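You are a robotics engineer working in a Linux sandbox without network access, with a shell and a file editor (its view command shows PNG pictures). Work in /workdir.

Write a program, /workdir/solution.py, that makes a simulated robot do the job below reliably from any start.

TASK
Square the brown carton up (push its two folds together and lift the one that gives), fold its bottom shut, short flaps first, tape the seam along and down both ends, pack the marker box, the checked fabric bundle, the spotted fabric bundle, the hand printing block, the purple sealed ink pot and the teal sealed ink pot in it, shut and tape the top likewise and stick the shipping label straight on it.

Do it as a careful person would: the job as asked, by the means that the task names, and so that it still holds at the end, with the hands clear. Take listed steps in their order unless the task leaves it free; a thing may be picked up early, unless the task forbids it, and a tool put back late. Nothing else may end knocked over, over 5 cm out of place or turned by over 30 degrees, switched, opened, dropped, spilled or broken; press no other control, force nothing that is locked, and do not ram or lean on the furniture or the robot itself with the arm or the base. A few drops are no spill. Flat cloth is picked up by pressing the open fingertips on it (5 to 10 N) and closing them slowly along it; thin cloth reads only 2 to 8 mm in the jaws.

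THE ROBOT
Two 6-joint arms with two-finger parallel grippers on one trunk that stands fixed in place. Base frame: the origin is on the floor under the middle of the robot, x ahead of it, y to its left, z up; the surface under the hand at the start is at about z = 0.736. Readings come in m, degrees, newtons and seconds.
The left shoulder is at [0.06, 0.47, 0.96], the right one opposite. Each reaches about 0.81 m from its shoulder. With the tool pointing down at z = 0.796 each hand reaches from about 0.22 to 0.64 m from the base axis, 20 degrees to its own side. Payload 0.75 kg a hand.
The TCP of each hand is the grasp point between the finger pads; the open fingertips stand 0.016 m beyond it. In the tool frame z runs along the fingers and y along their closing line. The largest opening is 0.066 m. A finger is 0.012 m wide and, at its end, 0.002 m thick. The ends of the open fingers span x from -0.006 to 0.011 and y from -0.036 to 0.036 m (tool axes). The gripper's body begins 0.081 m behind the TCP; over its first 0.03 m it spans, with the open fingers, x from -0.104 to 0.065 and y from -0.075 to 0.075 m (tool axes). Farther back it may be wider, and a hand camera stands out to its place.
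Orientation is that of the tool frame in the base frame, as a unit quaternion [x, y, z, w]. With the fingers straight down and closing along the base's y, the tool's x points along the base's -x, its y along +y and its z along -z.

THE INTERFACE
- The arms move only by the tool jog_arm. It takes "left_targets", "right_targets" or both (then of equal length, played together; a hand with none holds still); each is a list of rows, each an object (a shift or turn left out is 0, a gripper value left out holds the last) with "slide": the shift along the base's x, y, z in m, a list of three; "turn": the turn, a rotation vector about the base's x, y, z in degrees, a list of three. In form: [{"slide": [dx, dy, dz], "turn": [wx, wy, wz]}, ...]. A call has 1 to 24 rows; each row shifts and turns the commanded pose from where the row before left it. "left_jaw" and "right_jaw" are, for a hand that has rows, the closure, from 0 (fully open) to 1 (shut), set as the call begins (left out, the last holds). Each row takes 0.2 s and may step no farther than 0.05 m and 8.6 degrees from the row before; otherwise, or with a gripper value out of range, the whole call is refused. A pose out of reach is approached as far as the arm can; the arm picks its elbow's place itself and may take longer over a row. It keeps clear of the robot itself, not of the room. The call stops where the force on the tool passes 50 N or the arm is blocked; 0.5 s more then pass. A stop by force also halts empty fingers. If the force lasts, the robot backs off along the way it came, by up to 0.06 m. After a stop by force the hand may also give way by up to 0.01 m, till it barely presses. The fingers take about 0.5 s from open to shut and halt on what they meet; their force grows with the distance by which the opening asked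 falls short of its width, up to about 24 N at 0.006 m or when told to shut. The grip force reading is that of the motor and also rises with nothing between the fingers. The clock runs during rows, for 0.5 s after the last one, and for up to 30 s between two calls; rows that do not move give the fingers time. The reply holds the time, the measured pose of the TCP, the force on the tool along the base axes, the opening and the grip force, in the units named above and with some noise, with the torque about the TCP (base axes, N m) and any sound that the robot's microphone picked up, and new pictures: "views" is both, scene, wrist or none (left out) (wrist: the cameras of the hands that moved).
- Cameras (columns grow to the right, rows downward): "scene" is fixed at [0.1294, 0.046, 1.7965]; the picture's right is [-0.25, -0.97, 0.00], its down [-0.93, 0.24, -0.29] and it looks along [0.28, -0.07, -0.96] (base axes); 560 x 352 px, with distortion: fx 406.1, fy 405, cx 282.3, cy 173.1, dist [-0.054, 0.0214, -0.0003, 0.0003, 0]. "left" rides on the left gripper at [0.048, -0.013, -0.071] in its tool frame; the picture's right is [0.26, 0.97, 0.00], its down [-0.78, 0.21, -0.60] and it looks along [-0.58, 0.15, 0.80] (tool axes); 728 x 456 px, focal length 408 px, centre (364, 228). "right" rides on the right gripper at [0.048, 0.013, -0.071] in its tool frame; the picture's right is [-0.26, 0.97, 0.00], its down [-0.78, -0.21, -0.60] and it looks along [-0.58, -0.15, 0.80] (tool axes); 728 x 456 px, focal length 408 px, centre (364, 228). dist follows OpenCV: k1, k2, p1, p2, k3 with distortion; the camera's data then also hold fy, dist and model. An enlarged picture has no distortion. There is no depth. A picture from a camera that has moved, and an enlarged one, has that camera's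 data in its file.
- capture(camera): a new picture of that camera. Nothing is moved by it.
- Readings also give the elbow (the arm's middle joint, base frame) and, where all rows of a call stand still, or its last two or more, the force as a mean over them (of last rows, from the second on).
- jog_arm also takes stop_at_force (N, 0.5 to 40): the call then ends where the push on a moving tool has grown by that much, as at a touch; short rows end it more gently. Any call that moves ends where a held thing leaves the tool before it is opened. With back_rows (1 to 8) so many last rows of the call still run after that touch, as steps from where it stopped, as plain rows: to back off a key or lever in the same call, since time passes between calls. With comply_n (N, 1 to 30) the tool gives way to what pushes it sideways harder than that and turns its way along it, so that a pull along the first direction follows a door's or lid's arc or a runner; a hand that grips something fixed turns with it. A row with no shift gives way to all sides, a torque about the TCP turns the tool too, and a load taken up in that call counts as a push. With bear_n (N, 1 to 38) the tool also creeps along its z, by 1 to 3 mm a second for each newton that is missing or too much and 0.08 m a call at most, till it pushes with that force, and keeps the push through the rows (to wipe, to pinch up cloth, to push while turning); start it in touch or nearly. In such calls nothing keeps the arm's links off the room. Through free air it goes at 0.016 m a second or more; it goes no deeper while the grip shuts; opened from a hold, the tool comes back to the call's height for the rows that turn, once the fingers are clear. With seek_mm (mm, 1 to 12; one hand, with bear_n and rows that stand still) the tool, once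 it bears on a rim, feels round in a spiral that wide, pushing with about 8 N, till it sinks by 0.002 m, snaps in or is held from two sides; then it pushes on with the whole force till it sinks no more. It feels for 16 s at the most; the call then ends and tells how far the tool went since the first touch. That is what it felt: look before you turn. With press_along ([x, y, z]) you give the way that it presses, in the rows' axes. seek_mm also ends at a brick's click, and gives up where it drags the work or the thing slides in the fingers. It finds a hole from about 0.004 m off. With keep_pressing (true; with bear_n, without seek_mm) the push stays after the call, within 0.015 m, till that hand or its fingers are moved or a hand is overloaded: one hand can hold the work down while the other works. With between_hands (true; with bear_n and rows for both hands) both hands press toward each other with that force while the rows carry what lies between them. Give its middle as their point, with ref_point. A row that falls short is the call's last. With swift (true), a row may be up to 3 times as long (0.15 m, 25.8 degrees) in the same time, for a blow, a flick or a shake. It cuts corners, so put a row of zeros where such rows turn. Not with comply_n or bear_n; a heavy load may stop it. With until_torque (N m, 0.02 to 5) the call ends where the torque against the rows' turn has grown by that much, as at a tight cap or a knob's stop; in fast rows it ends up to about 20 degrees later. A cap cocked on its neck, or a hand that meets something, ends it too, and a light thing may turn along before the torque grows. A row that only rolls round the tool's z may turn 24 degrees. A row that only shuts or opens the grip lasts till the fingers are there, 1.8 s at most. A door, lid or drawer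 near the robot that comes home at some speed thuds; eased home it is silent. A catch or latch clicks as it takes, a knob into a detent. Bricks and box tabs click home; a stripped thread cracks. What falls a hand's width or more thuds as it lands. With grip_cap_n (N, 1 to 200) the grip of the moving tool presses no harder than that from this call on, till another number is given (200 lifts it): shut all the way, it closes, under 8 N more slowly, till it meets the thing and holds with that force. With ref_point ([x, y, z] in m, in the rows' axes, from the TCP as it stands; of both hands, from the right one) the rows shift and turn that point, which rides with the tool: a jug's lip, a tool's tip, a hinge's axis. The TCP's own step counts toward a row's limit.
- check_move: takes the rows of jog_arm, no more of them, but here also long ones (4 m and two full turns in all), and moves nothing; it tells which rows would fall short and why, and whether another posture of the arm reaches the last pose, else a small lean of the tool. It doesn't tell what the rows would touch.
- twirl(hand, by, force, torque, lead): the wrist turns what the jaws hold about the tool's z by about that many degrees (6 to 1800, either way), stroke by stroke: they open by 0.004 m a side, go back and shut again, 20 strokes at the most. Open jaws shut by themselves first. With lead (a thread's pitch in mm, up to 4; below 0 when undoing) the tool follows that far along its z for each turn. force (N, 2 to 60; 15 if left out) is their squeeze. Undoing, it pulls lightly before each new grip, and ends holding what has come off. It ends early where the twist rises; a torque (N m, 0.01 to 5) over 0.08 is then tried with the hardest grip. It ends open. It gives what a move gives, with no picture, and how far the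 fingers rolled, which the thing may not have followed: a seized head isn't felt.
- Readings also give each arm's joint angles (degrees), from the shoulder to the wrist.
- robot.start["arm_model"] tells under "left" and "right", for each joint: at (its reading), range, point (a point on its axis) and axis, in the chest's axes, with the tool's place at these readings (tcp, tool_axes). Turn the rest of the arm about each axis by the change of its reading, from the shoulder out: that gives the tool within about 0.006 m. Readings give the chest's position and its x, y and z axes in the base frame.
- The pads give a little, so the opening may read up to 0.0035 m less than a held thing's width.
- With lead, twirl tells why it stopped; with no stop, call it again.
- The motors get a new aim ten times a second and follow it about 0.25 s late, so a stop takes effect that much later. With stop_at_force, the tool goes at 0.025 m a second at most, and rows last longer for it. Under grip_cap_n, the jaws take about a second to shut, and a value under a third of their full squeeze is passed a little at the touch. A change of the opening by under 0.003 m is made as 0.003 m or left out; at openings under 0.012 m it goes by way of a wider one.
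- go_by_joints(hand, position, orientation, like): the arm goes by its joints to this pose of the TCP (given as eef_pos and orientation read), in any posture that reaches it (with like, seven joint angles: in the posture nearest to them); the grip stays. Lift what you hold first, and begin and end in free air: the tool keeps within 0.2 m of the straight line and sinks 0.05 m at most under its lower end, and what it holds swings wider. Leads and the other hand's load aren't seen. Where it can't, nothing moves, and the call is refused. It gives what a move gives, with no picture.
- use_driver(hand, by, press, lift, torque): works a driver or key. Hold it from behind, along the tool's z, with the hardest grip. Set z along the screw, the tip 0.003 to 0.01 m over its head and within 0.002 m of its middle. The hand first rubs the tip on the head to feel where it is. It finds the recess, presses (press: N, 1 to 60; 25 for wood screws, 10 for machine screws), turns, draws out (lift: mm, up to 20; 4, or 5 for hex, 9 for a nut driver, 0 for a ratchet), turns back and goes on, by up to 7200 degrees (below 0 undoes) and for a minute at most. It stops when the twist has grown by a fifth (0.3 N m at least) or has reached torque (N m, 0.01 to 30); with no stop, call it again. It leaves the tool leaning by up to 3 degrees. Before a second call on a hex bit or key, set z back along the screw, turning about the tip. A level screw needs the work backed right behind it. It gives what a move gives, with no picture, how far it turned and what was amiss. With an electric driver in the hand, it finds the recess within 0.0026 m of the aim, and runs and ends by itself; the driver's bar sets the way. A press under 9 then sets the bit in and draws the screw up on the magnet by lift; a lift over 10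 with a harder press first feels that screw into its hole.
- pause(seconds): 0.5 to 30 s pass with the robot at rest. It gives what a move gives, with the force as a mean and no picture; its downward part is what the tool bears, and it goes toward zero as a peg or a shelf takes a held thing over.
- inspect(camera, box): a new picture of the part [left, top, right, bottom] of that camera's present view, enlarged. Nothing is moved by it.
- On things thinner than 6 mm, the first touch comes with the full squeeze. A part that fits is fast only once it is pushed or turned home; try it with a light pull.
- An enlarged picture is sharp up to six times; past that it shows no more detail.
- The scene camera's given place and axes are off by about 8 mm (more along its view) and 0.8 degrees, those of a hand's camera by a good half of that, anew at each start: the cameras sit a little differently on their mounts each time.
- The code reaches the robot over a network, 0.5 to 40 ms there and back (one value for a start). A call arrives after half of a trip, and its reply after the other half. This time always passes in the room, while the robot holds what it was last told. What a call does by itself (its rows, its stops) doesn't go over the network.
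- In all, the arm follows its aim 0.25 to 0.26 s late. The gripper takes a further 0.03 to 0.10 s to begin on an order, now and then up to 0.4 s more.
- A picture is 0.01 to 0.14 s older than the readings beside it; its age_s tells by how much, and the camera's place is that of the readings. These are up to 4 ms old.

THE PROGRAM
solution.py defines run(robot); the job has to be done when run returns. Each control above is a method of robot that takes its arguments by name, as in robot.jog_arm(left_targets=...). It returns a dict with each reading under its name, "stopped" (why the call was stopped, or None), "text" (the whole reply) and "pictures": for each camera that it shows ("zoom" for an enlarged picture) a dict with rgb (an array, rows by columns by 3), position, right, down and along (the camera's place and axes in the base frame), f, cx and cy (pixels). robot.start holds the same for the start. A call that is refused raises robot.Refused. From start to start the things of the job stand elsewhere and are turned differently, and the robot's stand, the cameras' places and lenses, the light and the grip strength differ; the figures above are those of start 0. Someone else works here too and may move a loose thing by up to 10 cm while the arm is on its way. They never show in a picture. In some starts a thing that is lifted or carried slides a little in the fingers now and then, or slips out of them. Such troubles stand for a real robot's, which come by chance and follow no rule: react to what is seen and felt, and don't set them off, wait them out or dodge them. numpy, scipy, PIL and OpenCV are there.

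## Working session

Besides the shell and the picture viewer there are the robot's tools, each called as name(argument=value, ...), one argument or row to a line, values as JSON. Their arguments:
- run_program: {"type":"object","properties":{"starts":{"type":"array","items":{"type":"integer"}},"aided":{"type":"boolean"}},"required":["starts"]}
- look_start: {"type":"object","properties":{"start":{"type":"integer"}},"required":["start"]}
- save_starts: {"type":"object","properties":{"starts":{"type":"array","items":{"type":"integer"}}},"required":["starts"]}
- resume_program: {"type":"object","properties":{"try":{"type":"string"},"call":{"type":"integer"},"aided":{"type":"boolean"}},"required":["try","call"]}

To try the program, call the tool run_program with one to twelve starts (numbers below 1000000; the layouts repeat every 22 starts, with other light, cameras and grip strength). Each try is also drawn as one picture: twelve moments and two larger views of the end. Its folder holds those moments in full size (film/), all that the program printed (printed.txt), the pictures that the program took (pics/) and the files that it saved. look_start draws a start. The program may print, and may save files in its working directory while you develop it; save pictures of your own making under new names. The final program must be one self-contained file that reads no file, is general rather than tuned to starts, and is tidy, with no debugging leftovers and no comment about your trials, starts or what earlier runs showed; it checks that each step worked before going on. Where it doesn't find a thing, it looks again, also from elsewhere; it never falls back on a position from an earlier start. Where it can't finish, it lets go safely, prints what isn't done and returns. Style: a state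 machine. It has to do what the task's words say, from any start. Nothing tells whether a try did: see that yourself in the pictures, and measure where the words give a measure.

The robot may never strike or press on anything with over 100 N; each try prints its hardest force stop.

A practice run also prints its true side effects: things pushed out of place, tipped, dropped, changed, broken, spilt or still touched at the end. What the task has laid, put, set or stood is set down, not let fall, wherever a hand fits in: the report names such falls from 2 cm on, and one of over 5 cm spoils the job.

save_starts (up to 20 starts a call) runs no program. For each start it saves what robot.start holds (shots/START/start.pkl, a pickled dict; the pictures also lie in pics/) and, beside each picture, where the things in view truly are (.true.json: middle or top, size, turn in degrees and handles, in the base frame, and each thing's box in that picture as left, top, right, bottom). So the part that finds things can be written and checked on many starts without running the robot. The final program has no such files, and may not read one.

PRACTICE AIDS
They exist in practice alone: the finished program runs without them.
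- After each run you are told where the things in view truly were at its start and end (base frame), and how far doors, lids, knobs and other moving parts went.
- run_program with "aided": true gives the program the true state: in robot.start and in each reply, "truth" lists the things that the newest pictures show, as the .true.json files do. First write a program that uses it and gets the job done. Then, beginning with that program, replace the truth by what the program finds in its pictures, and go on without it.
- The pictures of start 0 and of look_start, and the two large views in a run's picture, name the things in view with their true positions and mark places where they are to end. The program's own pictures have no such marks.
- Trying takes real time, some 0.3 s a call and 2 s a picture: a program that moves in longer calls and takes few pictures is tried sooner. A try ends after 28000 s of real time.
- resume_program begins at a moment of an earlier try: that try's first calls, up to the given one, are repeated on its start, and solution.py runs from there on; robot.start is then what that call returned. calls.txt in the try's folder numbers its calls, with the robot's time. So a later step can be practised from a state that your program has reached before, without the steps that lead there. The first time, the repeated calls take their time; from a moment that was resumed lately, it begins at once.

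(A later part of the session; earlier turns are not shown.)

run_program(
  starts=[4,17,0,3,11,13,15,18],
  aided=true,
)

```text
start 4: the program ran to its end; ended at 1128 s after 764 calls; force stops 0; side effects: none; picture: runs/110_start4/film.png
truly, at the start (base frame, m): brown carton middle [0.362, 0.085, 0.733], turned -79.0 degrees; marker box middle [0.574, 0.275, 0.741], turned -74.0 degrees; brown carton inside top [0.318, 0.076, 0.82], turned -79.0 degrees; checked fabric bundle middle [0.327, 0.349, 0.747], turned -76.0 degrees; spotted fabric bundle middle [0.5, 0.399, 0.747], turned -63.0 degrees; hand printing block middle [0.457, 0.276, 0.753], turned -64.0 degrees; sealed ink pot middle [0.289, 0.257, 0.752], turned -59.0 degrees; sealed ink pot middle [0.383, 0.287, 0.752], turned -81.0 degrees; shipping label middle [0.523, -0.508, 0.807], turned -67.0 degrees; brown carton back wall middle [0.396, -0.082, 0.743], turned to 178.0 degrees (shut 90.0, open 0.0); brown carton back bottom flap middle [0.304, -0.1, 0.743], turned to 0.0 degrees (shut 90.0, open 0.0); brown carton back top flap middle [0.488, -0.063, 0.743], turned to 0.0 degrees (shut 90.0, open 0.0); brown carton front bottom flap middle [0.27, 0.066, 0.733], turned to 0.0 degrees (shut 90.0, open 0.0); brown carton left wall middle [0.355, 0.119, 0.74], turned to 2.0 degrees (shut 90.0, open 0.0); brown carton left bottom flap middle [0.267, 0.101, 0.74], turned to 0.0 degrees (shut 90.0, open 0.0); brown carton front top flap middle [0.454, 0.103, 0.733], turned to 0.0 degrees (shut 90.0, open 0.0)
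truly, at the end (base frame, m): brown carton middle [0.469, 0.036, 0.784], turned -34.0 degrees; shipping label middle [0.41, -0.088, 0.836], turned -125.0 degrees; tissue paper pack middle [0.501, 0.566, 0.746], turned -82.0 degrees
truly, parts that move: brown carton back wall turns from 90 (shut) to 0 (open) degrees: 178 at the start, 45 to 178 on the way, 88.8 at the end; brown carton back bottom flap turns from 90 (shut) to 0 (open) degrees: 0 at the start, -10.1 to 90.3 on the way, 90 at the end; brown carton back top flap turns from 90 (shut) to 0 (open) degrees: 0 at the start, -1.9 to 90.3 on the way, 90.2 at the end; brown carton front bottom flap turns from 90 (shut) to 0 (open) degrees: 0 at the start, -2.6 to 90.3 on the way, 90 at the end; brown carton left wall turns from 90 (shut) to 0 (open) degrees: 2 at the start, 2 to 135 on the way, 91.2 at the end; brown carton left bottom flap turns from 90 (shut) to 0 (open) degrees: 0 at the start, 0 to 95.4 on the way, 89.7 at the end; brown carton front top flap turns from 90 (shut) to 0 (open) degrees: 0 at the start, -16 to 90.3 on the way, 90.1 at the end; brown carton left top flap turns from 90 (shut) to 0 (open) degrees: 0 at the start, -1.3 to 90 on the way, 89.9 at the end

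start 17: the program ran to its end; ended at 1200 s after 808 calls; force stops 0; side effects: none; picture: runs/110_start17/film.png
truly, at the start (base frame, m): brown carton middle [0.421, -0.04, 0.736], turned -84.0 degrees; marker box middle [0.666, 0.229, 0.744], turned -85.0 degrees; brown carton inside top [0.377, -0.045, 0.823], turned -84.0 degrees; checked fabric bundle middle [0.398, 0.3, 0.75], turned -62.0 degrees; spotted fabric bundle middle [0.549, 0.275, 0.75], turned -67.0 degrees; hand printing block middle [0.58, 0.154, 0.756], turned -113.0 degrees; sealed ink pot middle [0.391, 0.181, 0.755], turned -66.0 degrees; sealed ink pot middle [0.472, 0.196, 0.755], turned -102.0 degrees; shipping label middle [0.41, -0.586, 0.809], turned -67.0 degrees; brown carton front bottom flap middle [0.328, -0.051, 0.736], turned to 0.0 degrees (shut 90.0, open 0.0); brown carton left bottom flap middle [0.328, -0.015, 0.743], turned to 0.0 degrees (shut 90.0, open 0.0); brown carton back bottom flap middle [0.347, -0.22, 0.746], turned to 0.0 degrees (shut 90.0, open 0.0); brown carton left wall middle [0.418, -0.005, 0.743], turned to 2.0 degrees (shut 90.0, open 0.0); brown carton back wall middle [0.44, -0.209, 0.746], turned to 178.0 degrees (shut 90.0, open 0.0); brown carton left top flap middle [0.507, 0.004, 0.743], turned to 0.0 degrees (shut 90.0, open 0.0); brown carton front top flap middle [0.515, -0.03, 0.736], turned to 0.0 degrees (shut 90.0, open 0.0)
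truly, at the end (base frame, m): brown carton middle [0.466, 0.031, 0.786], turned -40.0 degrees; shipping label middle [0.393, -0.08, 0.839], turned -131.0 degrees; label feeder middle [0.434, -0.576, 0.772], turned -67.0 degrees; red tape gun middle [0.489, -0.401, 0.763], turned -8.0 degrees
truly, parts that move: brown carton front bottom flap turns from 90 (shut) to 0 (open) degrees: 0 at the start, -1.6 to 90.3 on the way, 90 at the end; brown carton left bottom flap turns from 90 (shut) to 0 (open) degrees: 0 at the start, 0 to 90 on the way, 89.7 at the end; brown carton back bottom flap turns from 90 (shut) to 0 (open) degrees: 0 at the start, -11.9 to 90.3 on the way, 90 at the end; brown carton left wall turns from 90 (shut) to 0 (open) degrees: 2 at the start, 2 to 135 on the way, 90.3 at the end; brown carton back wall turns from 90 (shut) to 0 (open) degrees: 178 at the start, 45 to 178 on the way, 89.7 at the end; brown carton left top flap turns from 90 (shut) to 0 (open) degrees: 0 at the start, -1.2 to 90 on the way, 89.9 at the end; brown carton front top flap turns from 90 (shut) to 0 (open) degrees: 0 at the start, -13.2 to 90.3 on the way, 90.1 at the end; brown carton back top flap turns from 90 (shut) to 0 (open) degrees: 0 at the start, -0.8 to 90.3 on the way, 90.2 at the end

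start 0: the program ran to its end; ended at 1131 s after 781 calls; force stops 0; side effects: none; picture: runs/110_start0/film.png
truly, at the start (base frame, m): brown carton middle [0.433, 0.046, 0.738], turned -90.0 degrees; marker box middle [0.609, 0.271, 0.746], turned -94.0 degrees; brown carton inside top [0.388, 0.047, 0.824], turned -90.0 degrees; checked fabric bundle middle [0.354, 0.337, 0.752], turned -85.0 degrees; spotted fabric bundle middle [0.499, 0.336, 0.752], turned -85.0 degrees; hand printing block middle [0.509, 0.236, 0.757], turned -82.0 degrees; sealed ink pot middle [0.329, 0.237, 0.756], turned -70.0 degrees; sealed ink pot middle [0.419, 0.237, 0.756], turned -70.0 degrees; shipping label middle [0.425, -0.494, 0.811], turned -90.0 degrees; brown carton back bottom flap middle [0.338, -0.123, 0.747], turned to 0.0 degrees (shut 90.0, open 0.0); brown carton front bottom flap middle [0.339, 0.047, 0.738], turned to 0.0 degrees (shut 90.0, open 0.0); brown carton left bottom flap middle [0.343, 0.082, 0.744], turned to 0.0 degrees (shut 90.0, open 0.0); brown carton back wall middle [0.432, -0.123, 0.747], turned to 178.0 degrees (shut 90.0, open 0.0); tissue paper pack middle [0.555, 0.531, 0.751], turned -88.0 degrees; brown carton left wall middle [0.433, 0.082, 0.744], turned to 2.0 degrees (shut 90.0, open 0.0); brown carton back top flap middle [0.526, -0.124, 0.747], turned to 0.0 degrees (shut 90.0, open 0.0)
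truly, at the end (base frame, m): brown carton middle [0.467, 0.035, 0.788], turned -39.0 degrees; shipping label middle [0.38, -0.066, 0.841], turned -130.0 degrees; label feeder middle [0.451, -0.494, 0.773], turned -90.0 degrees
truly, parts that move: brown carton back bottom flap turns from 90 (shut) to 0 (open) degrees: 0 at the start, -9.2 to 90.3 on the way, 90 at the end; brown carton front bottom flap turns from 90 (shut) to 0 (open) degrees: 0 at the start, -1.4 to 90.3 on the way, 90 at the end; brown carton left bottom flap turns from 90 (shut) to 0 (open) degrees: 0 at the start, 0 to 95 on the way, 89.7 at the end; brown carton back wall turns from 90 (shut) to 0 (open) degrees: 178 at the start, 45 to 178 on the way, 90.2 at the end; brown carton left wall turns from 90 (shut) to 0 (open) degrees: 2 at the start, 2 to 135 on the way, 89.8 at the end; brown carton back top flap turns from 90 (shut) to 0 (open) degrees: 0 at the start, -0.7 to 90.3 on the way, 90.2 at the end; brown carton front top flap turns from 90 (shut) to 0 (open) degrees: 0 at the start, -10 to 90.3 on the way, 90.1 at the end; brown carton right wall turns from 90 (shut) to 0 (open) degrees: 2 at the start, 2 to 135 on the way, 89.8 at the end

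start 3: the program ran to its end; ended at 255 s after 181 calls; force stops 0; side effects: kit carton left bottom is still touched; kit carton left top is still touched; kit carton back bottom is still touched; kit carton back top is still touched; picture: runs/110_start3/film.png
truly, at the start (base frame, m): brown carton middle [0.456, 0.062, 0.742], turned -102.0 degrees; marker box middle [0.657, 0.293, 0.751], turned -104.0 degrees; brown carton inside top [0.412, 0.071, 0.829], turned -102.0 degrees; checked fabric bundle middle [0.325, 0.412, 0.757], turned -70.0 degrees; spotted fabric bundle middle [0.51, 0.44, 0.757], turned -100.0 degrees; hand printing block middle [0.497, 0.31, 0.762], turned -96.0 degrees; sealed ink pot middle [0.335, 0.31, 0.761], turned -51.0 degrees; sealed ink pot middle [0.427, 0.311, 0.761], turned -79.0 degrees; shipping label middle [0.462, -0.485, 0.816], turned -81.0 degrees; brown carton back bottom flap middle [0.33, -0.085, 0.752], turned to 0.0 degrees (shut 90.0, open 0.0); brown carton back wall middle [0.421, -0.104, 0.752], turned to 178.0 degrees (shut 90.0, open 0.0); brown carton front bottom flap middle [0.364, 0.081, 0.742], turned to 0.0 degrees (shut 90.0, open 0.0); brown carton left bottom flap middle [0.375, 0.115, 0.749], turned to 0.0 degrees (shut 90.0, open 0.0); brown carton left wall middle [0.463, 0.097, 0.749], turned to 2.0 degrees (shut 90.0, open 0.0); brown carton back top flap middle [0.513, -0.123, 0.752], turned to 0.0 degrees (shut 90.0, open 0.0); brown carton front top flap middle [0.548, 0.043, 0.742], turned to 0.0 degrees (shut 90.0, open 0.0)
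truly, at the end (base frame, m): brown carton middle [0.276, 0.344, 0.997], turned 9.0 degrees; marker box middle [0.657, 0.293, 0.751], turned -104.0 degrees; brown carton inside top [0.293, 0.435, 1.03], turned 9.0 degrees; checked fabric bundle middle [0.325, 0.412, 0.757], turned -70.0 degrees; spotted fabric bundle middle [0.51, 0.44, 0.757], turned -100.0 degrees; hand printing block middle [0.497, 0.31, 0.762], turned -96.0 degrees; sealed ink pot middle [0.335, 0.31, 0.761], turned -51.0 degrees; sealed ink pot middle [0.427, 0.311, 0.761], turned -79.0 degrees; shipping label middle [0.462, -0.485, 0.816], turned -81.0 degrees; brown carton back bottom flap middle [0.313, 0.519, 1.065], turned to 9.8 degrees (shut 90.0, open 0.0); brown carton left bottom flap middle [0.238, 0.426, 1.086], turned to 88.0 degrees (shut 90.0, open 0.0); brown carton back wall middle [0.249, 0.516, 0.997], turned to 90.1 degrees (shut 90.0, open 0.0); brown carton left wall middle [0.175, 0.416, 1.081], turned to 89.9 degrees (shut 90.0, open 0.0); brown carton back top flap middle [0.185, 0.505, 0.929], turned to 0.2 degrees (shut 90.0, open 0.0); brown carton right bottom flap middle [0.359, 0.445, 0.984], turned to 76.1 degrees (shut 90.0, open 0.0); brown carton left top flap middle [0.118, 0.407, 1.011], turned to 7.8 degrees (shut 90.0, open 0.0)
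truly, parts that move: brown carton back bottom flap turns from 90 (shut) to 0 (open) degrees: 0 at the start, -8.9 to 43.1 on the way, 9.8 at the end; brown carton back wall turns from 90 (shut) to 0 (open) degrees: 178 at the start, 45 to 178 on the way, 90.1 at the end; brown carton front bottom flap turns from 90 (shut) to 0 (open) degrees: 0 at the start, -2.1 to 1.2 on the way, -1.5 at the end; brown carton left bottom flap turns from 90 (shut) to 0 (open) degrees: 0 at the start, 0 to 90.9 on the way, 88 at the end; brown carton left wall turns from 90 (shut) to 0 (open) degrees: 2 at the start, 2 to 135 on the way, 89.9 at the end; brown carton back top flap turns from 90 (shut) to 0 (open) degrees: 0 at the start, -0.7 to 1.3 on the way, 0.2 at the end; brown carton front top flap turns from 90 (shut) to 0 (open) degrees: 0 at the start, 0 to 0 on the way, 0 at the end; brown carton right top flap turns from 90 (shut) to 0 (open) degrees: -0 at the start, -0 to 1 on the way, 1 at the end

start 11: the program ran to its end; ended at 1144 s after 776 calls; force stops 0; side effects: none; picture: runs/110_start11/film.png
truly, at the start (base frame, m): brown carton middle [0.414, 0.019, 0.733], turned -104.0 degrees; marker box middle [0.624, 0.175, 0.742], turned -88.0 degrees; brown carton inside top [0.371, 0.029, 0.82], turned -104.0 degrees; checked fabric bundle middle [0.386, 0.355, 0.748], turned -107.0 degrees; spotted fabric bundle middle [0.548, 0.316, 0.748], turned -99.0 degrees; hand printing block middle [0.506, 0.201, 0.753], turned -91.0 degrees; sealed ink pot middle [0.353, 0.21, 0.752], turned -74.0 degrees; sealed ink pot middle [0.435, 0.206, 0.752], turned -84.0 degrees; shipping label middle [0.339, -0.547, 0.807], turned -104.0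 degrees; brown carton back bottom flap middle [0.282, -0.123, 0.743], turned to 0.0 degrees (shut 90.0, open 0.0); brown carton back wall middle [0.373, -0.146, 0.743], turned to 178.0 degrees (shut 90.0, open 0.0); brown carton front bottom flap middle [0.323, 0.041, 0.733], turned to 0.0 degrees (shut 90.0, open 0.0); brown carton back top flap middle [0.464, -0.169, 0.743], turned to 0.0 degrees (shut 90.0, open 0.0); brown carton left bottom flap middle [0.336, 0.075, 0.74], turned to 0.0 degrees (shut 90.0, open 0.0); brown carton left wall middle [0.423, 0.053, 0.74], turned to 2.0 degrees (shut 90.0, open 0.0); brown carton front top flap middle [0.505, -0.004, 0.733], turned to 0.0 degrees (shut 90.0, open 0.0)
truly, at the end (base frame, m): brown carton middle [0.464, 0.028, 0.784], turned -39.0 degrees; marker box middle [0.478, -0.047, 0.749], turned -39.0 degrees; shipping label middle [0.38, -0.074, 0.837], turned -129.0 degrees; label feeder middle [0.364, -0.553, 0.769], turned -104.0 degrees
truly, parts that move: brown carton back bottom flap turns from 90 (shut) to 0 (open) degrees: 0 at the start, -20.2 to 90.3 on the way, 90 at the end; brown carton back wall turns from 90 (shut) to 0 (open) degrees: 178 at the start, 45 to 178 on the way, 90.8 at the end; brown carton front bottom flap turns from 90 (shut) to 0 (open) degrees: 0 at the start, -0.3 to 90.3 on the way, 90 at the end; brown carton back top flap turns from 90 (shut) to 0 (open) degrees: 0 at the start, -2 to 90.3 on the way, 90.2 at the end; brown carton left bottom flap turns from 90 (shut) to 0 (open) degrees: 0 at the start, -0.6 to 94.1 on the way, 89.7 at the end; brown carton left wall turns from 90 (shut) to 0 (open) degrees: 2 at the start, 2 to 135 on the way, 89.2 at the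 end; brown carton front top flap turns from 90 (shut) to 0 (open) degrees: 0 at the start, -11.5 to 90.3 on the way, 90.1 at the end; brown carton right top flap turns from 90 (shut) to 0 (open) degrees: -0 at the start, -0 to 90 on the way, 89.9 at the end

start 13: the program ran to its end; ended at 525 s after 349 calls; force stops 1, the hardest at 50 N; side effects: none; picture: runs/110_start13/film.png
truly, at the start (base frame, m): brown carton middle [0.461, 0.088, 0.744], turned -82.0 degrees; marker box middle [0.685, 0.385, 0.752], turned -125.0 degrees; brown carton inside top [0.417, 0.082, 0.831], turned -82.0 degrees; checked fabric bundle middle [0.4, 0.452, 0.758], turned -44.0 degrees; spotted fabric bundle middle [0.533, 0.433, 0.758], turned -87.0 degrees; hand printing block middle [0.588, 0.298, 0.764], turned -86.0 degrees; sealed ink pot middle [0.398, 0.33, 0.763], turned -79.0 degrees; sealed ink pot middle [0.473, 0.328, 0.763], turned -64.0 degrees; shipping label middle [0.616, -0.44, 0.817], turned -111.0 degrees; brown carton back bottom flap middle [0.393, -0.094, 0.754], turned to 0.0 degrees (shut 90.0, open 0.0); brown carton front bottom flap middle [0.369, 0.074, 0.744], turned to 0.0 degrees (shut 90.0, open 0.0); brown carton left bottom flap middle [0.367, 0.11, 0.751], turned to 0.0 degrees (shut 90.0, open 0.0); brown carton left wall middle [0.456, 0.123, 0.751], turned to 2.0 degrees (shut 90.0, open 0.0); brown carton back wall middle [0.486, -0.08, 0.754], turned to 178.0 degrees (shut 90.0, open 0.0); brown carton left top flap middle [0.545, 0.136, 0.751], turned to 0.0 degrees (shut 90.0, open 0.0); brown carton front top flap middle [0.554, 0.102, 0.744], turned to 0.0 degrees (shut 90.0, open 0.0)
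truly, at the end (base frame, m): brown carton middle [0.415, -0.15, 0.879], turned -44.0 degrees; marker box middle [0.685, 0.385, 0.752], turned -125.0 degrees; brown carton inside top [0.475, -0.087, 0.923], turned -44.0 degrees; checked fabric bundle middle [0.4, 0.452, 0.758], turned -44.0 degrees; spotted fabric bundle middle [0.533, 0.433, 0.758], turned -87.0 degrees; hand printing block middle [0.588, 0.298, 0.764], turned -86.0 degrees; sealed ink pot middle [0.398, 0.33, 0.763], turned -79.0 degrees; sealed ink pot middle [0.473, 0.328, 0.763], turned -64.0 degrees; shipping label middle [0.616, -0.44, 0.817], turned -111.0 degrees
truly, parts that move: brown carton back bottom flap turns from 90 (shut) to 0 (open) degrees: 0 at the start, -10.9 to 90.3 on the way, 51.8 at the end; brown carton front bottom flap turns from 90 (shut) to 0 (open) degrees: 0 at the start, -2.2 to 90.3 on the way, 51.8 at the end; brown carton left bottom flap turns from 90 (shut) to 0 (open) degrees: 0 at the start, 0 to 93.9 on the way, 87.4 at the end; brown carton left wall turns from 90 (shut) to 0 (open) degrees: 2 at the start, 2 to 135 on the way, 89.9 at the end; brown carton back wall turns from 90 (shut) to 0 (open) degrees: 178 at the start, 45 to 178 on the way, 90.1 at the end; brown carton left top flap turns from 90 (shut) to 0 (open) degrees: 0 at the start, -1.1 to 0.2 on the way, -1 at the end; brown carton front top flap turns from 90 (shut) to 0 (open) degrees: 0 at the start, -0.7 to 1.6 on the way, 1.1 at the end; brown carton back top flap turns from 90 (shut) to 0 (open) degrees: 0 at the start, -0.7 to 1 on the way, 0.3 at the end

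start 15: the program ran to its end; ended at 650 s after 421 calls; force stops 0; side effects: none; picture: runs/110_start15/film.png
truly, at the start (base frame, m): brown carton middle [0.468, 0.003, 0.737], turned -96.0 degrees; marker box middle [0.664, 0.209, 0.745], turned -100.0 degrees; brown carton inside top [0.423, 0.007, 0.823], turned -96.0 degrees; checked fabric bundle middle [0.417, 0.299, 0.751], turned -91.0 degrees; spotted fabric bundle middle [0.561, 0.285, 0.751], turned -91.0 degrees; hand printing block middle [0.561, 0.184, 0.756], turned -88.0 degrees; sealed ink pot middle [0.382, 0.202, 0.755], turned -76.0 degrees; sealed ink pot middle [0.472, 0.193, 0.755], turned -76.0 degrees; shipping label middle [0.41, -0.534, 0.81], turned -96.0 degrees; brown carton back bottom flap middle [0.358, -0.157, 0.747], turned to 0.0 degrees (shut 90.0, open 0.0); brown carton front bottom flap middle [0.374, 0.012, 0.737], turned to 0.0 degrees (shut 90.0, open 0.0); brown carton left bottom flap middle [0.382, 0.046, 0.744], turned to 0.0 degrees (shut 90.0, open 0.0); brown carton back wall middle [0.451, -0.166, 0.747], turned to 178.0 degrees (shut 90.0, open 0.0); brown carton left wall middle [0.471, 0.038, 0.744], turned to 2.0 degrees (shut 90.0, open 0.0); brown carton back top flap middle [0.545, -0.176, 0.747], turned to 0.0 degrees (shut 90.0, open 0.0); brown carton front top flap middle [0.561, -0.007, 0.737], turned to 0.0 degrees (shut 90.0, open 0.0)
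truly, at the end (base frame, m): brown carton middle [0.412, -0.12, 0.871], turned -27.0 degrees; marker box middle [0.664, 0.209, 0.745], turned -100.0 degrees; brown carton inside top [0.451, -0.042, 0.916], turned -27.0 degrees; checked fabric bundle middle [0.417, 0.299, 0.751], turned -91.0 degrees; spotted fabric bundle middle [0.561, 0.285, 0.751], turned -91.0 degrees; hand printing block middle [0.561, 0.184, 0.756], turned -88.0 degrees; sealed ink pot middle [0.382, 0.202, 0.755], turned -76.0 degrees; sealed ink pot middle [0.472, 0.193, 0.755], turned -76.0 degrees; shipping label middle [0.41, -0.534, 0.81], turned -96.0 degrees; label feeder middle [0.436, -0.537, 0.772], turned -96.0 degrees; red tape gun middle [0.458, -0.385, 0.764], turned -2.0 degrees
truly, parts that move: brown carton back bottom flap turns from 90 (shut) to 0 (open) degrees: 0 at the start, -8.2 to 90.3 on the way, 51.9 at the end; brown carton front bottom flap turns from 90 (shut) to 0 (open) degrees: 0 at the start, -3.3 to 90.3 on the way, 51.9 at the end; brown carton left bottom flap turns from 90 (shut) to 0 (open) degrees: 0 at the start, 0 to 94.2 on the way, 87.4 at the end; brown carton back wall turns from 90 (shut) to 0 (open) degrees: 178 at the start, 45 to 178 on the way, 90.1 at the end; brown carton left wall turns from 90 (shut) to 0 (open) degrees: 2 at the start, 2 to 135 on the way, 89.9 at the end; brown carton back top flap turns from 90 (shut) to 0 (open) degrees: 0 at the start, -0.6 to 1.9 on the way, -0.2 at the end; brown carton front top flap turns from 90 (shut) to 0 (open) degrees: 0 at the start, -1 to 2.1 on the way, 0.9 at the end; brown carton right top flap turns from 90 (shut) to 0 (open) degrees: -0 at the start, -0 to 1.1 on the way, 0.7 at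 the end

start 18: the program ran to its end; ended at 604 s after 392 calls; force stops 0; side effects: none; picture: runs/110_start18/film.png
truly, at the start (base frame, m): brown carton middle [0.445, 0.008, 0.736], turned -95.0 degrees; marker box middle [0.64, 0.216, 0.744], turned -99.0 degrees; brown carton inside top [0.401, 0.012, 0.822], turned -95.0 degrees; checked fabric bundle middle [0.392, 0.304, 0.75], turned -90.0 degrees; spotted fabric bundle middle [0.536, 0.291, 0.75], turned -90.0 degrees; hand printing block middle [0.537, 0.191, 0.755], turned -87.0 degrees; sealed ink pot middle [0.358, 0.207, 0.754], turned -75.0 degrees; sealed ink pot middle [0.448, 0.199, 0.754], turned -75.0 degrees; shipping label middle [0.39, -0.529, 0.809], turned -95.0 degrees; brown carton back bottom flap middle [0.336, -0.152, 0.745], turned to 0.0 degrees (shut 90.0, open 0.0); brown carton front bottom flap middle [0.352, 0.017, 0.736], turned to 0.0 degrees (shut 90.0, open 0.0); brown carton left bottom flap middle [0.359, 0.052, 0.742], turned to 0.0 degrees (shut 90.0, open 0.0); brown carton back wall middle [0.429, -0.161, 0.745], turned to 178.0 degrees (shut 90.0, open 0.0); brown carton left wall middle [0.448, 0.043, 0.742], turned to 2.0 degrees (shut 90.0, open 0.0); brown carton back top flap middle [0.523, -0.169, 0.745], turned to 0.0 degrees (shut 90.0, open 0.0); brown carton front top flap middle [0.539, 0.0, 0.736], turned to 0.0 degrees (shut 90.0, open 0.0)
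truly, at the end (base frame, m): brown carton middle [0.378, -0.122, 0.87], turned -32.0 degrees; marker box middle [0.64, 0.216, 0.744], turned -99.0 degrees; brown carton inside top [0.423, -0.048, 0.915], turned -32.0 degrees; checked fabric bundle middle [0.392, 0.304, 0.75], turned -90.0 degrees; spotted fabric bundle middle [0.536, 0.291, 0.75], turned -90.0 degrees; hand printing block middle [0.537, 0.191, 0.755], turned -87.0 degrees; sealed ink pot middle [0.358, 0.207, 0.754], turned -75.0 degrees; sealed ink pot middle [0.448, 0.199, 0.754], turned -75.0 degrees; shipping label middle [0.39, -0.529, 0.809], turned -95.0 degrees; label feeder middle [0.416, -0.531, 0.771], turned -95.0 degrees; red tape gun middle [0.443, -0.373, 0.763], turned 3.0 degrees
truly, parts that move: brown carton back bottom flap turns from 90 (shut) to 0 (open) degrees: 0 at the start, -9.2 to 90.3 on the way, 51.8 at the end; brown carton front bottom flap turns from 90 (shut) to 0 (open) degrees: 0 at the start, -1.7 to 90.3 on the way, 51.8 at the end; brown carton left bottom flap turns from 90 (shut) to 0 (open) degrees: 0 at the start, 0 to 90.3 on the way, 87.4 at the end; brown carton back wall turns from 90 (shut) to 0 (open) degrees: 178 at the start, 45 to 178 on the way, 90.1 at the end; brown carton left wall turns from 90 (shut) to 0 (open) degrees: 2 at the start, 2 to 135 on the way, 89.9 at the end; brown carton back top flap turns from 90 (shut) to 0 (open) degrees: 0 at the start, -0.5 to 1.7 on the way, 0.9 at the end; brown carton front top flap turns from 90 (shut) to 0 (open) degrees: 0 at the start, -0.3 to 1.4 on the way, 0.4 at the end; brown carton right wall turns from 90 (shut) to 0 (open) degrees: 2 at the start, 2 to 135 on the way, 89.9 at the end
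```

```bash
cd /workdir; cp -r src src_110; for s in 4 17 0 3 11 13 15 18; do echo "-- $s"; grep -nE '^[a-z_]+: |STOPPED|NOTE|Traceback|Error|done' runs/110_start$s/dev.txt | cut -c1-150; done; tail -32 runs/110_start3/dev.txt | cut -c1-160
```

```text
-- 4
153:   763 done [-2. -2.  1.] -1 0 [1. 2.] op 0.0099 e [-1. -0. -0.]
155:All done.
-- 17
93:478 STOPPED stopped in row 5 (left hand): the held thing left the tool; the commanded pose is now the measured o
94:take_good: stopped in row 5 (left hand): the held thing left the tool; the commanded pose is now the measured one
167:   807 done [-4.  1.  1.] -1 0 [1. 1.] op 0.01 e [0. 0. 0.]
169:All done.
-- 0
80:take_good: the spotted fabric bundle has been moved
161:   780 done [-4.  1. -1.] -1 0 [-2. -1.] op 0.01 e [-1. -1.  1.]
163:All done.
-- 3
18:fold_right: the left hand does not hold the flap
21:review_flaps: the carton is not as it should be
24:review_flaps: the carton is not as it should be
27:review_flaps: the carton is not as it should be
30:review_flaps: the carton is not as it should be
33:Not done: fold and tape its bottom; turn it over; pack the marker box; pack the checked fabric bundle; pack the spotted fabric bundle; pack the han
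-- 11
9:94 NOTE heard: thud
32:take_gun: the tape gun has been moved
161:   775 done [-1. -4. -2.] -2 0 [-3. -2.] op 0.0099 e [ 1. -1.  0.]
163:All done.
-- 13
31:206 STOPPED stopped in row 5 (right hand): the force on the tool passed its limit at 50 N (the readings are from
32:take_gun: stopped in row 5 (right hand): the force on the tool passed its limit at 50 N (the readings are from after the stop); the commanded pose 
39:take_gun: the tape gun has been moved
46:take_gun: the tape gun has been moved
58:fold_back: the carton has strayed from its place
71:fold_back: the carton has strayed from its place
75:Not done: fold and tape its bottom; turn it over; pack the marker box; pack the checked fabric bundle; pack the spotted fabric bundle; pack the han
-- 15
28:fold_back: the carton has strayed from its place
43:fold_back: the carton has strayed from its place
58:fold_back: the carton has strayed from its place
73:fold_back: the carton has strayed from its place
86:fold_back: the carton has strayed from its place
90:Not done: fold and tape its bottom; turn it over; pack the marker box; pack the checked fabric bundle; pack the spotted fabric bundle; pack the han
-- 18
32:tape_near_end: the right arm cannot take the posture [ 24.  49.  12.  23.  80. 152.]
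40:tape_near_end: the right arm cannot take the posture [ 24.  49.  12.  23.  80. 152.]
48:tape_near_end: the right arm cannot take the posture [ 24.  48.  13.  23.  80. 152.]
60:fold_back: the carton has strayed from its place
75:fold_back: the carton has strayed from its place
79:Not done: fold and tape its bottom; turn it over; pack the marker box; pack the checked fabric bundle; pack the spotted fabric bundle; pack the han
== 42 take_stock t=66 k=1.10
== 58 line_up t=66 k=1.10
      card 0.95 table 0.011   59  seen [ 0.572 -0.051] -12 th 2/None err [ 1. -1.  0.] -0.4 t0 
    cc [0.3 0.2 0.4]
   table seen 0.7403 felt 0.7398 0.7417 edge 0.276 4
== 75 square_up t=96 k=1.10
      card 0.95 table 0.015   98  seen [0.603 0.029] 1 th 24/None err [ 1. -1.  0.] 0.3 t0 
== 98 stand_up t=125 k=1.10
    cc [ 0.3 -0.1 -0. ]
      card 0.90 table 0.020   113  seen [0.422 0.011] -3 th 38/38 err [ 3. -3. -1.] -0.3 t91 
== 113 crease_walls t=149 k=1.10
      card 0.84 table 0.038   125  seen [ 0.386 -0.036] -3 th 84/84 err [ 2. -1. -1.] 0.1 t90 
== 125 fold_left t=177 k=1.10
      card 0.91 table 0.035   144  seen [ 0.386 -0.041] -3 th 86/88 err [ 0.  0. -1.] 0.1 t90 lb79
== 144 fold_right t=204 k=0.88
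fold_right: the left hand does not hold the flap
== 154 review_flaps t=223 k=1.41
      card 0.00 table 0.000   169  seen [-0.07  -0.199] -149 th 90/90 err [-271. -498. -121.] -67.7 t90 bb10 lb88 rb77 lt8
review_flaps: the carton is not as it should be
== 169 review_flaps1 t=248 k=1.41
      card 0.00 table 0.000   172  seen [-0.07  -0.199] -149 th 90/90 err [-271. -498. -120.] -67.7 t90 bb10 lb88 rb76 lt8
review_flaps: the carton is not as it should be
== 172 review_flaps2 t=250 k=1.41
      card 0.00 table 0.000   175  seen [-0.07  -0.199] -149 th 90/90 err [-271. -498. -120.] -67.7 t90 bb10 lb88 rb76 lt8
review_flaps: the carton is not as it should be
== 175 review_flaps3 t=252 k=1.41
      card 0.00 table 0.000   178  seen [-0.07  -0.199] -149 th 90/90 err [-271. -498. -120.] -67.7 t90 bb10 lb88 rb76 lt8
review_flaps: the carton is not as it should be
== 178 give_up t=253 k=1.41
       bb10 lb88 rb76 lt8
Not done: fold and tape its bottom; turn it over; pack the marker box; pack the checked fabric bundle; pack the spotted fabric bundle; pack the hand printing bl
end 181
```

```bash
cd /workdir; cat dev/tr.py dev/tf.py; python3 dev/tr.py 110 3 fold_right 16 | cut -c1-200; python3 dev/tr.py 110 4 fold_right 12 l | cut -c1-200
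```

```text
exec(open('/workdir/dev/lib.py').read())
class U(pickle.Unpickler):
    def persistent_load(s,n): return globals().get(n)
def state(run,st,key):
    n,name,d=U(open(f'{rundir(run,st)}/state_{key}.pkl','rb')).load(); j=Job.__new__(Job); j.__dict__.update(d); j.n=n; return j
def trace(run,st,key,count,hands='lr',skip=0,frame=None):
    j=state(run,st,key); S=frame or j.carton.pose; L=[e for e in getlog(run,st) if j.n+skip<e['n']<=j.n+skip+count]
    for e in L:
        if 'q' not in e or e['name'] in('inspect','capture'): continue
        s=f"{e['n']}"
        for n,side in (('left',1),('right',-1)):
            if n[0] not in hands: continue
            P,G=tool_pose(side,e['q'][n]),tool_pose(side,e['goal'][n]); i=lambda v:' '.join(str(int(round(x))) for x in v)
            s+=f" | {n[0]} tip {i(S.local(P.at(*TIP))*1000)} e {i((P.at(*TIP)-G.at(*TIP))@S.R*1000)} rot {i(turn_of(P.R@G.R.T)@S.R)} push {i(e['push'][n]@S.R)} F {i(-np.array(e['r'][n+'_ft_force'])@S.R)} op {e['r'][n+'_opening']*1000:.1f}"
        print(s,e['r'].get('heard') or '')
if __name__=='__main__' and len(sys.argv)>1:
    a=sys.argv; trace(int(a[1]),int(a[2]),a[3],int(a[4]),*(a[5:6] or ['lr']),*map(int,a[6:7]))
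exec(open('/workdir/dev/cv.py').read())
# tf.py run start key count [skip]: tips relative to the state's carton (square) + truth angles
a=sys.argv; run,st=int(a[1]),int(a[2]); j=state(run,st,a[3]); S=j.carton.sheared(90).pose; skip=int(a[5]) if len(a)>5 else 0
for e in getlog(run,st):
    if not j.n+skip<e['n']<=j.n+skip+int(a[4]) or 'q' not in e or e['name'] in('inspect','capture'): continue
    s=f"{e['n']}"; i=lambda v:' '.join(str(int(round(x))) for x in v)
    for n,side in (('left',1),('right',-1)):
        P,G=tool_pose(side,e['q'][n]),tool_pose(side,e['goal'][n])
        s+=f" |{n[0]} {i(S.local(P.at(*TIP))*1000)} e {i((P.at(*TIP)-G.at(*TIP))@S.R*1000)} p {i(e['push'][n]@S.R)}"
    T=e['r'].get('truth') or []; wl=[x['now'] if 'back' not in x['name'] else 180-x['now'] for x in T if x['name'].endswith('wall')]; c=[t for t in T if t['name']=='brown carton']
    print(s,'|',wl and round(wl[0]),c and round(wrap(c[0]['yaw']-90-S.yaw,180)),' '.join(f"{x['name'].split()[2][0]}{x['name'].split()[3][0]}{x['now']:.0f}" for x in T if 'flap' in x['name'] and abs(x['now'])>1.5 and abs(x['now']-90)>0.7))
145 | l tip 88 65 192 e 1 0 1 rot 0 0 0 push 0 0 0 F -13 7 0 op 2.5 | r tip -21 -148 312 e 1 -3 -1 rot 0 0 0 push 0 0 0 F -1 0 -4 op 0.0 
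146 | l tip 88 65 192 e 1 0 1 rot 0 0 0 push 0 0 0 F -12 7 0 op 2.5 | r tip -21 -131 242 e -1 -3 -1 rot 0 0 0 push 0 0 0 F 6 4 -1 op 0.0 
147 | l tip 87 64 192 e 0 -1 0 rot 0 0 0 push 0 -3 0 F 0 -3 1 op 2.5 | r tip -20 -110 242 e -1 -3 0 rot 0 0 0 push 0 3 -1 F 7 9 -1 op 0.0 
148 | l tip 86 64 192 e 0 -1 0 rot 0 0 0 push 0 -4 0 F -1 -3 0 op 2.3 | r tip -17 -96 235 e 1 -3 -2 rot 0 0 0 push 0 4 -2 F 6 9 -2 op 0.0 
149 | l tip 86 64 192 e -1 -1 0 rot 0 0 0 push 0 -4 0 F 3 -4 -1 op 2.3 | r tip -17 -83 228 e 1 -3 -1 rot 0 0 0 push 0 4 -4 F 6 9 -5 op 0.0 
150 | l tip 86 64 192 e -1 -1 0 rot 0 1 0 push 0 -3 0 F 9 -7 0 op 2.5 | r tip -16 -72 215 e 0 -2 -4 rot 0 0 0 push 0 3 -5 F 6 8 -5 op 0.0 
151 | l tip 87 65 192 e 0 0 0 rot 0 1 0 push 0 -1 0 F -4 1 -1 op 2.5 | r tip -14 -65 207 e 2 -2 1 rot 0 0 0 push 0 1 -5 F 5 8 -8 op 0.0 
152 | l tip 87 65 192 e 0 0 0 rot 0 1 0 push 0 0 0 F 3 -1 0 op 2.5 | r tip -9 -61 204 e 7 -2 10 rot 1 0 -1 push 0 0 -4 F 5 8 -17 op 0.0 
153 | l tip 88 71 192 e 3 6 0 rot 0 1 1 push 0 0 -6 F -11 3 -4 op 3.5 | r tip -9 -61 202 e 7 -2 8 rot 1 0 -1 push 0 0 -4 F 2 7 -15 op 0.0 
154 | l tip 90 75 194 e 7 10 3 rot -2 3 3 push 0 0 -6 F -7 -2 -7 op 14.6 | r tip -11 -60 198 e 5 -1 4 rot 1 0 -1 push 0 0 -4 F 1 3 -10 op 0.0 
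155 | l tip 88 75 191 e 6 10 0 rot 0 1 1 push 0 0 -6 F -3 -2 -4 op 3.6 | r tip -12 -60 197 e 4 0 4 rot 0 0 0 push 0 0 0 F -7 -4 0 op 0.0 
156 | l tip 88 74 191 e 5 9 0 rot 2 -2 0 push 0 0 -6 F -2 -1 -4 op 3.5 | r tip -13 -59 197 e 3 0 3 rot 0 0 0 push 0 0 0 F -6 -4 1 op 16.0 
157 | l tip 87 74 191 e 5 9 0 rot 2 -2 0 push 0 0 -6 F -3 -1 -4 op 3.4 | r tip -16 -113 230 e 0 0 -1 rot 0 0 0 push 0 0 0 F -9 -5 3 op 16.0 
158 | l tip 87 74 191 e 5 9 0 rot 2 -2 0 push 0 0 -6 F -1 0 -3 op 3.4 | r tip -16 -115 319 e 0 -2 -1 rot 0 0 0 push 0 0 0 F 0 -1 7 op 16.0 
159 | l tip 87 73 191 e 4 9 -1 rot 2 -2 0 push 0 0 -6 F -2 0 -3 op 3.2 | r tip -124 -484 342 e 0 1 0 rot 0 0 0 push 0 0 0 F -1 0 6 op 16.0 
160 | l tip 87 73 191 e 4 9 -1 rot 2 -2 0 push 0 0 -6 F -2 -1 -3 op 3.2 | r tip -124 -484 343 e 0 0 1 rot 0 0 0 push 0 0 0 F -3 -1 4 op 16.0 
149 | l tip 85 65 192 e -1 -1 1 rot 0 0 0 push 0 0 0 F -9 6 1 op 2.3 
150 | l tip 85 65 192 e -1 -1 1 rot 0 0 0 push 0 0 0 F -9 4 1 op 2.3 
151 | l tip 84 65 192 e -2 -1 1 rot 0 1 0 push 0 -4 0 F 7 -6 0 op 2.3 
152 | l tip 84 65 192 e -2 -1 1 rot 0 1 0 push 0 -4 0 F 1 -4 0 op 2.3 
153 | l tip 85 66 192 e -1 0 1 rot 0 1 0 push 0 -4 0 F 1 -4 0 op 2.3 
154 | l tip 84 66 192 e -2 0 1 rot 0 1 0 push 0 -3 0 F 7 -5 1 op 2.3 
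155 | l tip 85 66 192 e -2 0 1 rot 0 1 0 push 0 -2 0 F -4 1 -1 op 2.3 
156 | l tip 85 66 192 e -1 0 0 rot 0 0 0 push 0 0 0 F -2 -1 0 op 2.3 
157 | l tip 84 68 192 e 0 2 0 rot 1 -1 0 push 0 0 -6 F -9 4 -4 op 3.0 
158 | l tip 82 68 190 e -1 2 -1 rot 1 -1 0 push 0 0 -6 F -6 4 -7 op 2.8 
159 | l tip 82 68 190 e 0 2 0 rot 1 -1 0 push 0 0 -6 F -6 3 -6 op 2.5 
```

```bash
cd /workdir; for s in 4 17 0 11 13 15 18; do echo "-- $s"; grep -E 'site off|lid . lag' runs/110_start$s/dev.txt | head -11| tr -s ' ' | tr '\n' ';'; echo; done; sed -n 14,45p runs/110_start15/dev.txt | cut -c1-150
```

```text
-- 4
 lid r lag [2. 1. 5.]; lid l lag [-4. -4. 3.]; site off 10 2; lid l lag [-1. -2. 0.]; site off 27 46; site off 1 0; site off 1 0; site off 1 0; site off 8 -1; site off 8 -1; site off 8 -1;
-- 17
 lid r lag [1. 1. 4.]; lid l lag [-4. -6. 3.]; site off 9 2; lid l lag [-2. -1. -0.]; site off 35 45; site off 3 1; site off 3 1; site off 3 1; site off 3 1; site off 3 1; site off 3 1;
-- 0
 lid r lag [ 7. -2. 4.]; lid l lag [-4. -6. -0.]; site off 7 0; lid l lag [-0. -0. -2.]; site off 34 43; site off 5 0; site off 5 0; site off 5 0; site off 5 0; site off 5 0; site off 5 0;
-- 11
 lid r lag [11. -8. 2.]; lid l lag [-5. -6. 0.]; site off 9 1; lid l lag [-5. -6. 0.]; site off 9 1; lid l lag [-1. -1. -2.]; site off 26 46; site off 6 1; site off 5 1; site off 5 1; site off 5 0;
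-- 13
 lid r lag [ 4. -3. 5.]; lid l lag [-3. -3. 2.]; site off 15 5; lid l lag [-0. -1. -1.]; site off 13 4; lid l lag [ 2. 1. -1.]; site off 5 -3; site off 2 -7; lid r lag [ 8. -4. 5.]; lid l lag [-2. -3. 2.]; site off 33 -3;
-- 15
 lid r lag [ 6. -4. 5.]; lid l lag [-5. -7. 2.]; site off 31 11; site off 12 11; lid r lag [ 5. -2. 5.]; lid l lag [ 0. -2. 2.]; site off 35 9; site off 19 9; lid r lag [ 6. -3. 5.]; lid l lag [-1. -2. 2.]; site off 34 8;
-- 18
 lid r lag [1. 1. 4.]; lid l lag [-5. -5. 2.]; site off 17 7; lid l lag [-4. -5. 2.]; site off 17 7; lid l lag [-3. -4. 3.]; site off 16 6; site off 3 6; lid r lag [-1. 3. 4.]; lid l lag [-1. -3. 2.]; site off 35 11;
      card 0.87 table 0.016   123  seen [ 0.388 -0.041] -4 th 85/85 err [ 3. -1. -0.] 0.4 t90 
== 123 fold_left t=177 k=1.10
      card 0.94 table 0.018   145  seen [ 0.388 -0.047] -4 th 87/88 err [2. 1. 1.] -0.9 t90 lb79
== 145 fold_right t=206 k=0.99
== 156 carry_over t=228 k=1.15
      card 0.89 table 0.011   157  seen [ 0.387 -0.04 ] -5 th 90/88 err [-0. -1. -0.] -0.2 t90 bb41 rb88
      card 0.77 table 0.009   166  seen [ 0.414 -0.049] 50 th 90/88 err [ 2. -1. -1.] -0.1 t90 lb88 bb41 rb88
== 166 fold_front t=246 k=1.15
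      lid r lag [ 6. -4.  5.]
== 175 fold_back t=258 k=0.89
      card 0.91 table 0.013   179  seen [ 0.439 -0.052] 61 th 90/92 err [-2.  1.  1.] 0.3 t90 bb20
      lid l lag [-5. -7.  2.]
      card 0.65 table 0.003   191  seen [ 0.441 -0.054] 61 th 90/91 err [-0.  1.  1.] 0.0 t90 
      site off 31 11
fold_back: the carton has strayed from its place
       
== 192 review_flaps t=287 k=0.69
      card 0.98 table 0.012   200  seen [ 0.422 -0.046] 61 th 90/None err [-0.  1.  1.] -0.1 t90 
      site off 12 11
    cc [ 0.4 -0.4  0.4]
      card 0.98 table 0.010   215  seen [ 0.405 -0.047] 53 th 90/None err [-0.  0.  1.] 0.2 t90 
== 215 retake_back_flap t=321 k=0.69
== 225 fold_front1 t=341 k=0.69
      lid r lag [ 5. -2.  5.]
== 234 fold_back1 t=352 k=0.55
      card 0.92 table 0.012   238  seen [ 0.444 -0.054] 59 th 90/92 err [-2.  2.  1.] 1.0 t90 bb45
      lid l lag [ 0. -2.  2.]
      card 0.65 table 0.007   250  seen [ 0.445 -0.055] 59 th 90/92 err [-1.  2.  1.] 1.1 t90 
      site off 35 9
fold_back: the carton has strayed from its place
       
== 251 review_flaps1 t=380 k=0.55
```

```bash
cd /workdir; for s in 15 18 17; do echo -- $s; python3 dev/tr.py 110 $s fold_front 12 | cut -c1-170; done
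```

```text
-- 15
167 | l tip 84 67 192 e 4 -1 1 rot 0 0 0 push 0 0 -6 F 0 0 -7 op 3.3 | r tip -126 46 230 e -2 1 0 rot 0 0 0 push 0 0 0 F 11 -2 2 op 65.1 
168 | l tip 84 67 192 e 4 -1 1 rot 0 0 0 push -6 0 0 F -9 -4 -1 op 3.3 | r tip -110 46 229 e -2 1 -1 rot 0 1 0 push 6 0 -2 F 19 -2 2 op 63.6 
169 | l tip 84 67 192 e 4 -1 1 rot 0 0 0 push -8 0 0 F -9 -2 -1 op 3.3 | r tip -96 46 223 e -1 1 -3 rot 0 1 0 push 8 0 -4 F 18 -2 -1 op 64.0 
170 | l tip 84 68 192 e 4 -1 1 rot 0 0 0 push -7 0 0 F -9 0 1 op 3.3 | r tip -83 46 213 e -2 1 -6 rot 0 1 0 push 7 0 -7 F 17 -1 -3 op 64.4 
171 | l tip 84 68 192 e 4 -1 1 rot 0 0 0 push -5 0 0 F -8 -1 0 op 3.0 | r tip -75 45 199 e -3 0 -9 rot 0 2 0 push 5 0 -9 F 17 -1 -4 op 64.4 
172 | l tip 86 68 192 e 6 -1 1 rot 0 1 1 push -2 0 0 F -4 0 -2 op 3.0 | r tip -69 44 186 e -4 -1 -10 rot 0 1 0 push 2 0 -9 F 14 0 -6 op 64.8 
173 | l tip 90 67 191 e 9 -1 0 rot 0 1 1 push 0 0 0 F -5 -5 -1 op 3.0 | r tip -65 44 181 e -4 -1 -1 rot 0 1 0 push 0 0 -7 F 8 1 -13 op 65.1 
174 | l tip 84 67 192 e 4 -1 2 rot -1 2 1 push 0 0 0 F -3 -3 1 op 4.1 | r tip -61 -31 184 e 0 9 -1 rot 0 0 1 push 0 -2 -4 F 10 -9 -3 op 65.9 
175 | l tip 83 68 192 e 3 -1 1 rot -1 2 1 push 0 0 0 F -2 -3 1 op 4.1 | r tip -62 -33 181 e -1 7 -4 rot 0 1 1 push 0 0 -15 F -7 1 -16 op 65.9 
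176 | l tip 85 67 193 e 2 -2 0 rot -1 1 1 push 0 0 0 F 5 12 6 op 4.1 | r tip -62 -33 180 e -1 7 -4 rot 0 0 1 push 0 0 -15 F -7 1 -15 op 65.9 
177 | l tip 86 66 193 e 4 -2 1 rot -1 1 1 push 0 0 0 F 1 1 -1 op 35.5 | r tip -62 -33 180 e -1 7 -5 rot 0 0 1 push 0 0 -15 F -5 1 -16 op 65.9 
178 | l tip 72 143 262 e 1 -1 0 rot 0 0 0 push 0 0 0 F 0 2 7 op 35.9 | r tip -62 -33 180 e -1 7 -5 rot 0 0 1 push 0 0 -15 F -5 1 -15 op 65.9 
-- 18
169 | l tip 81 63 191 e 1 1 0 rot 0 1 0 push 0 0 -6 F 0 0 -7 op 2.7 | r tip -125 43 230 e -1 -2 0 rot 0 1 0 push 0 0 0 F 10 -2 3 op 65.7 
170 | l tip 85 62 192 e 5 0 1 rot 0 0 1 push -5 0 0 F -7 -2 0 op 2.7 | r tip -107 42 229 e 0 -3 -1 rot 0 0 0 push 5 0 -1 F 17 -1 0 op 64.9 
171 | l tip 85 62 192 e 5 0 1 rot 0 0 1 push -6 0 0 F -7 0 1 op 2.7 | r tip -95 42 225 e -1 -3 -1 rot 0 0 0 push 6 0 -3 F 16 -2 -3 op 65.1 
172 | l tip 85 62 193 e 5 -1 1 rot 0 0 1 push -5 0 0 F -4 3 0 op 2.7 | r tip -81 42 215 e 1 -3 -4 rot 0 1 -1 push 5 0 -5 F 15 0 -4 op 65.1 
173 | l tip 85 62 192 e 5 -1 1 rot 0 0 1 push -4 0 0 F -6 -2 0 op 2.7 | r tip -72 42 202 e -1 -3 -7 rot 0 1 0 push 4 0 -7 F 12 0 -5 op 65.5 
174 | l tip 85 62 192 e 5 -1 1 rot 0 1 1 push -2 0 0 F -3 2 0 op 2.7 | r tip -66 42 189 e -1 -3 -6 rot 0 1 0 push 2 0 -7 F 11 0 -6 op 65.7 
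175 | l tip 85 62 193 e 5 -1 1 rot 0 1 1 push 0 0 0 F -1 1 0 op 2.7 | r tip -62 43 181 e -1 -2 -1 rot 0 0 0 push 0 0 -5 F 0 2 -12 op 65.9 
176 | l tip 81 62 193 e 1 -1 2 rot -1 1 1 push 0 0 0 F -2 -1 1 op 2.7 | r tip -61 -40 184 e 0 0 -1 rot 0 0 0 push 0 -2 -4 F 9 -6 -3 op 65.9 
177 | l tip 79 62 193 e -1 0 2 rot 0 1 0 push 0 0 0 F -1 -1 2 op 2.7 | r tip -63 -41 181 e -2 -1 -4 rot 0 1 0 push 0 0 -15 F 4 -2 -12 op 65.9 
178 | l tip 81 63 193 e -1 0 0 rot 0 1 0 push 0 0 0 F 6 14 6 op 2.9 | r tip -63 -40 181 e -2 0 -4 rot 0 1 0 push 0 0 -15 F -1 -1 -12 op 65.9 
179 | l tip 81 64 197 e -1 1 4 rot 0 0 0 push 0 0 0 F 3 5 2 op 35.7 | r tip -63 -40 181 e -2 0 -4 rot 0 1 0 push 0 0 -15 F 0 -1 -11 op 65.9 
180 | l tip 70 136 263 e 0 -1 0 rot 0 0 0 push 0 0 0 F 0 2 7 op 35.9 | r tip -63 -40 181 e -2 0 -4 rot 0 1 0 push 0 0 -15 F 0 0 -12 op 65.9 
-- 17
165 | l tip 84 72 192 e 2 2 1 rot 0 1 1 push 0 0 -6 F -2 -1 -6 op 2.6 | r tip -126 43 230 e -2 -2 0 rot 0 0 0 push 0 0 0 F 10 -1 1 op 65.9 
166 | l tip 86 71 192 e 3 1 1 rot 0 0 0 push -6 0 0 F -7 -3 2 op 2.6 | r tip -108 43 229 e -1 -2 -1 rot 0 0 0 push 6 0 -2 F 16 -1 1 op 65.1 
167 | l tip 88 70 192 e 6 1 1 rot 0 0 0 push -7 0 0 F -7 -1 -1 op 2.6 | r tip -96 40 226 e -2 -5 0 rot 0 0 -1 push 7 0 -4 F 19 0 -4 op 65.1 
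168 | l tip 89 71 192 e 6 1 1 rot 0 0 1 push -7 0 0 F -10 -4 2 op 2.6 | r tip -82 38 219 e 0 -7 0 rot 0 0 -1 push 7 0 -7 F 14 3 -6 op 65.5 
169 | l tip 86 70 192 e 3 0 1 rot 0 0 0 push -5 0 0 F -6 -2 0 op 2.6 | r tip -72 38 205 e 0 -7 -3 rot 0 0 -1 push 5 0 -9 F 12 1 -6 op 65.9 
170 | l tip 85 70 193 e 2 0 2 rot 0 1 0 push -3 0 0 F -6 -5 0 op 2.6 | r tip -66 38 189 e -2 -7 -6 rot 0 1 -1 push 3 0 -10 F 13 1 -5 op 65.9 
171 | l tip 88 70 193 e 5 0 2 rot 0 1 1 push 0 0 0 F -2 0 0 op 2.6 | r tip -62 39 181 e -1 -6 -1 rot 0 0 -1 push 0 0 -7 F 1 3 -12 op 65.9 
172 | l tip 87 70 193 e 5 0 2 rot -1 1 1 push 0 0 0 F -2 0 0 op 2.6 | r tip -62 -40 185 e -1 0 0 rot 0 0 0 push 0 -2 -4 F 10 -6 -4 op 65.9 
173 | l tip 86 70 193 e 3 1 2 rot 0 1 1 push 0 0 0 F -1 0 0 op 2.6 | r tip -63 -40 181 e -2 0 -4 rot 0 1 0 push 0 0 -15 F 0 -1 -12 op 65.9 
174 | l tip 88 71 192 e 3 1 1 rot 0 0 1 push 0 0 0 F 5 11 5 op 2.6 | r tip -63 -40 181 e -2 0 -4 rot -1 1 0 push 0 0 -15 F 0 -1 -11 op 65.9 
175 | l tip 87 70 196 e 2 1 5 rot 0 0 0 push 0 0 0 F 5 9 1 op 35.5 | r tip -63 -40 180 e -2 0 -4 rot -1 1 0 push 0 0 -15 F -1 -1 -11 op 65.9 
176 | l tip 73 145 261 e 1 1 0 rot 0 0 0 push 0 0 0 F -1 2 7 op 35.5 | r tip -63 -40 180 e -2 0 -4 rot -1 1 0 push 0 0 -15 F 0 0 -11 op 65.9 
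```

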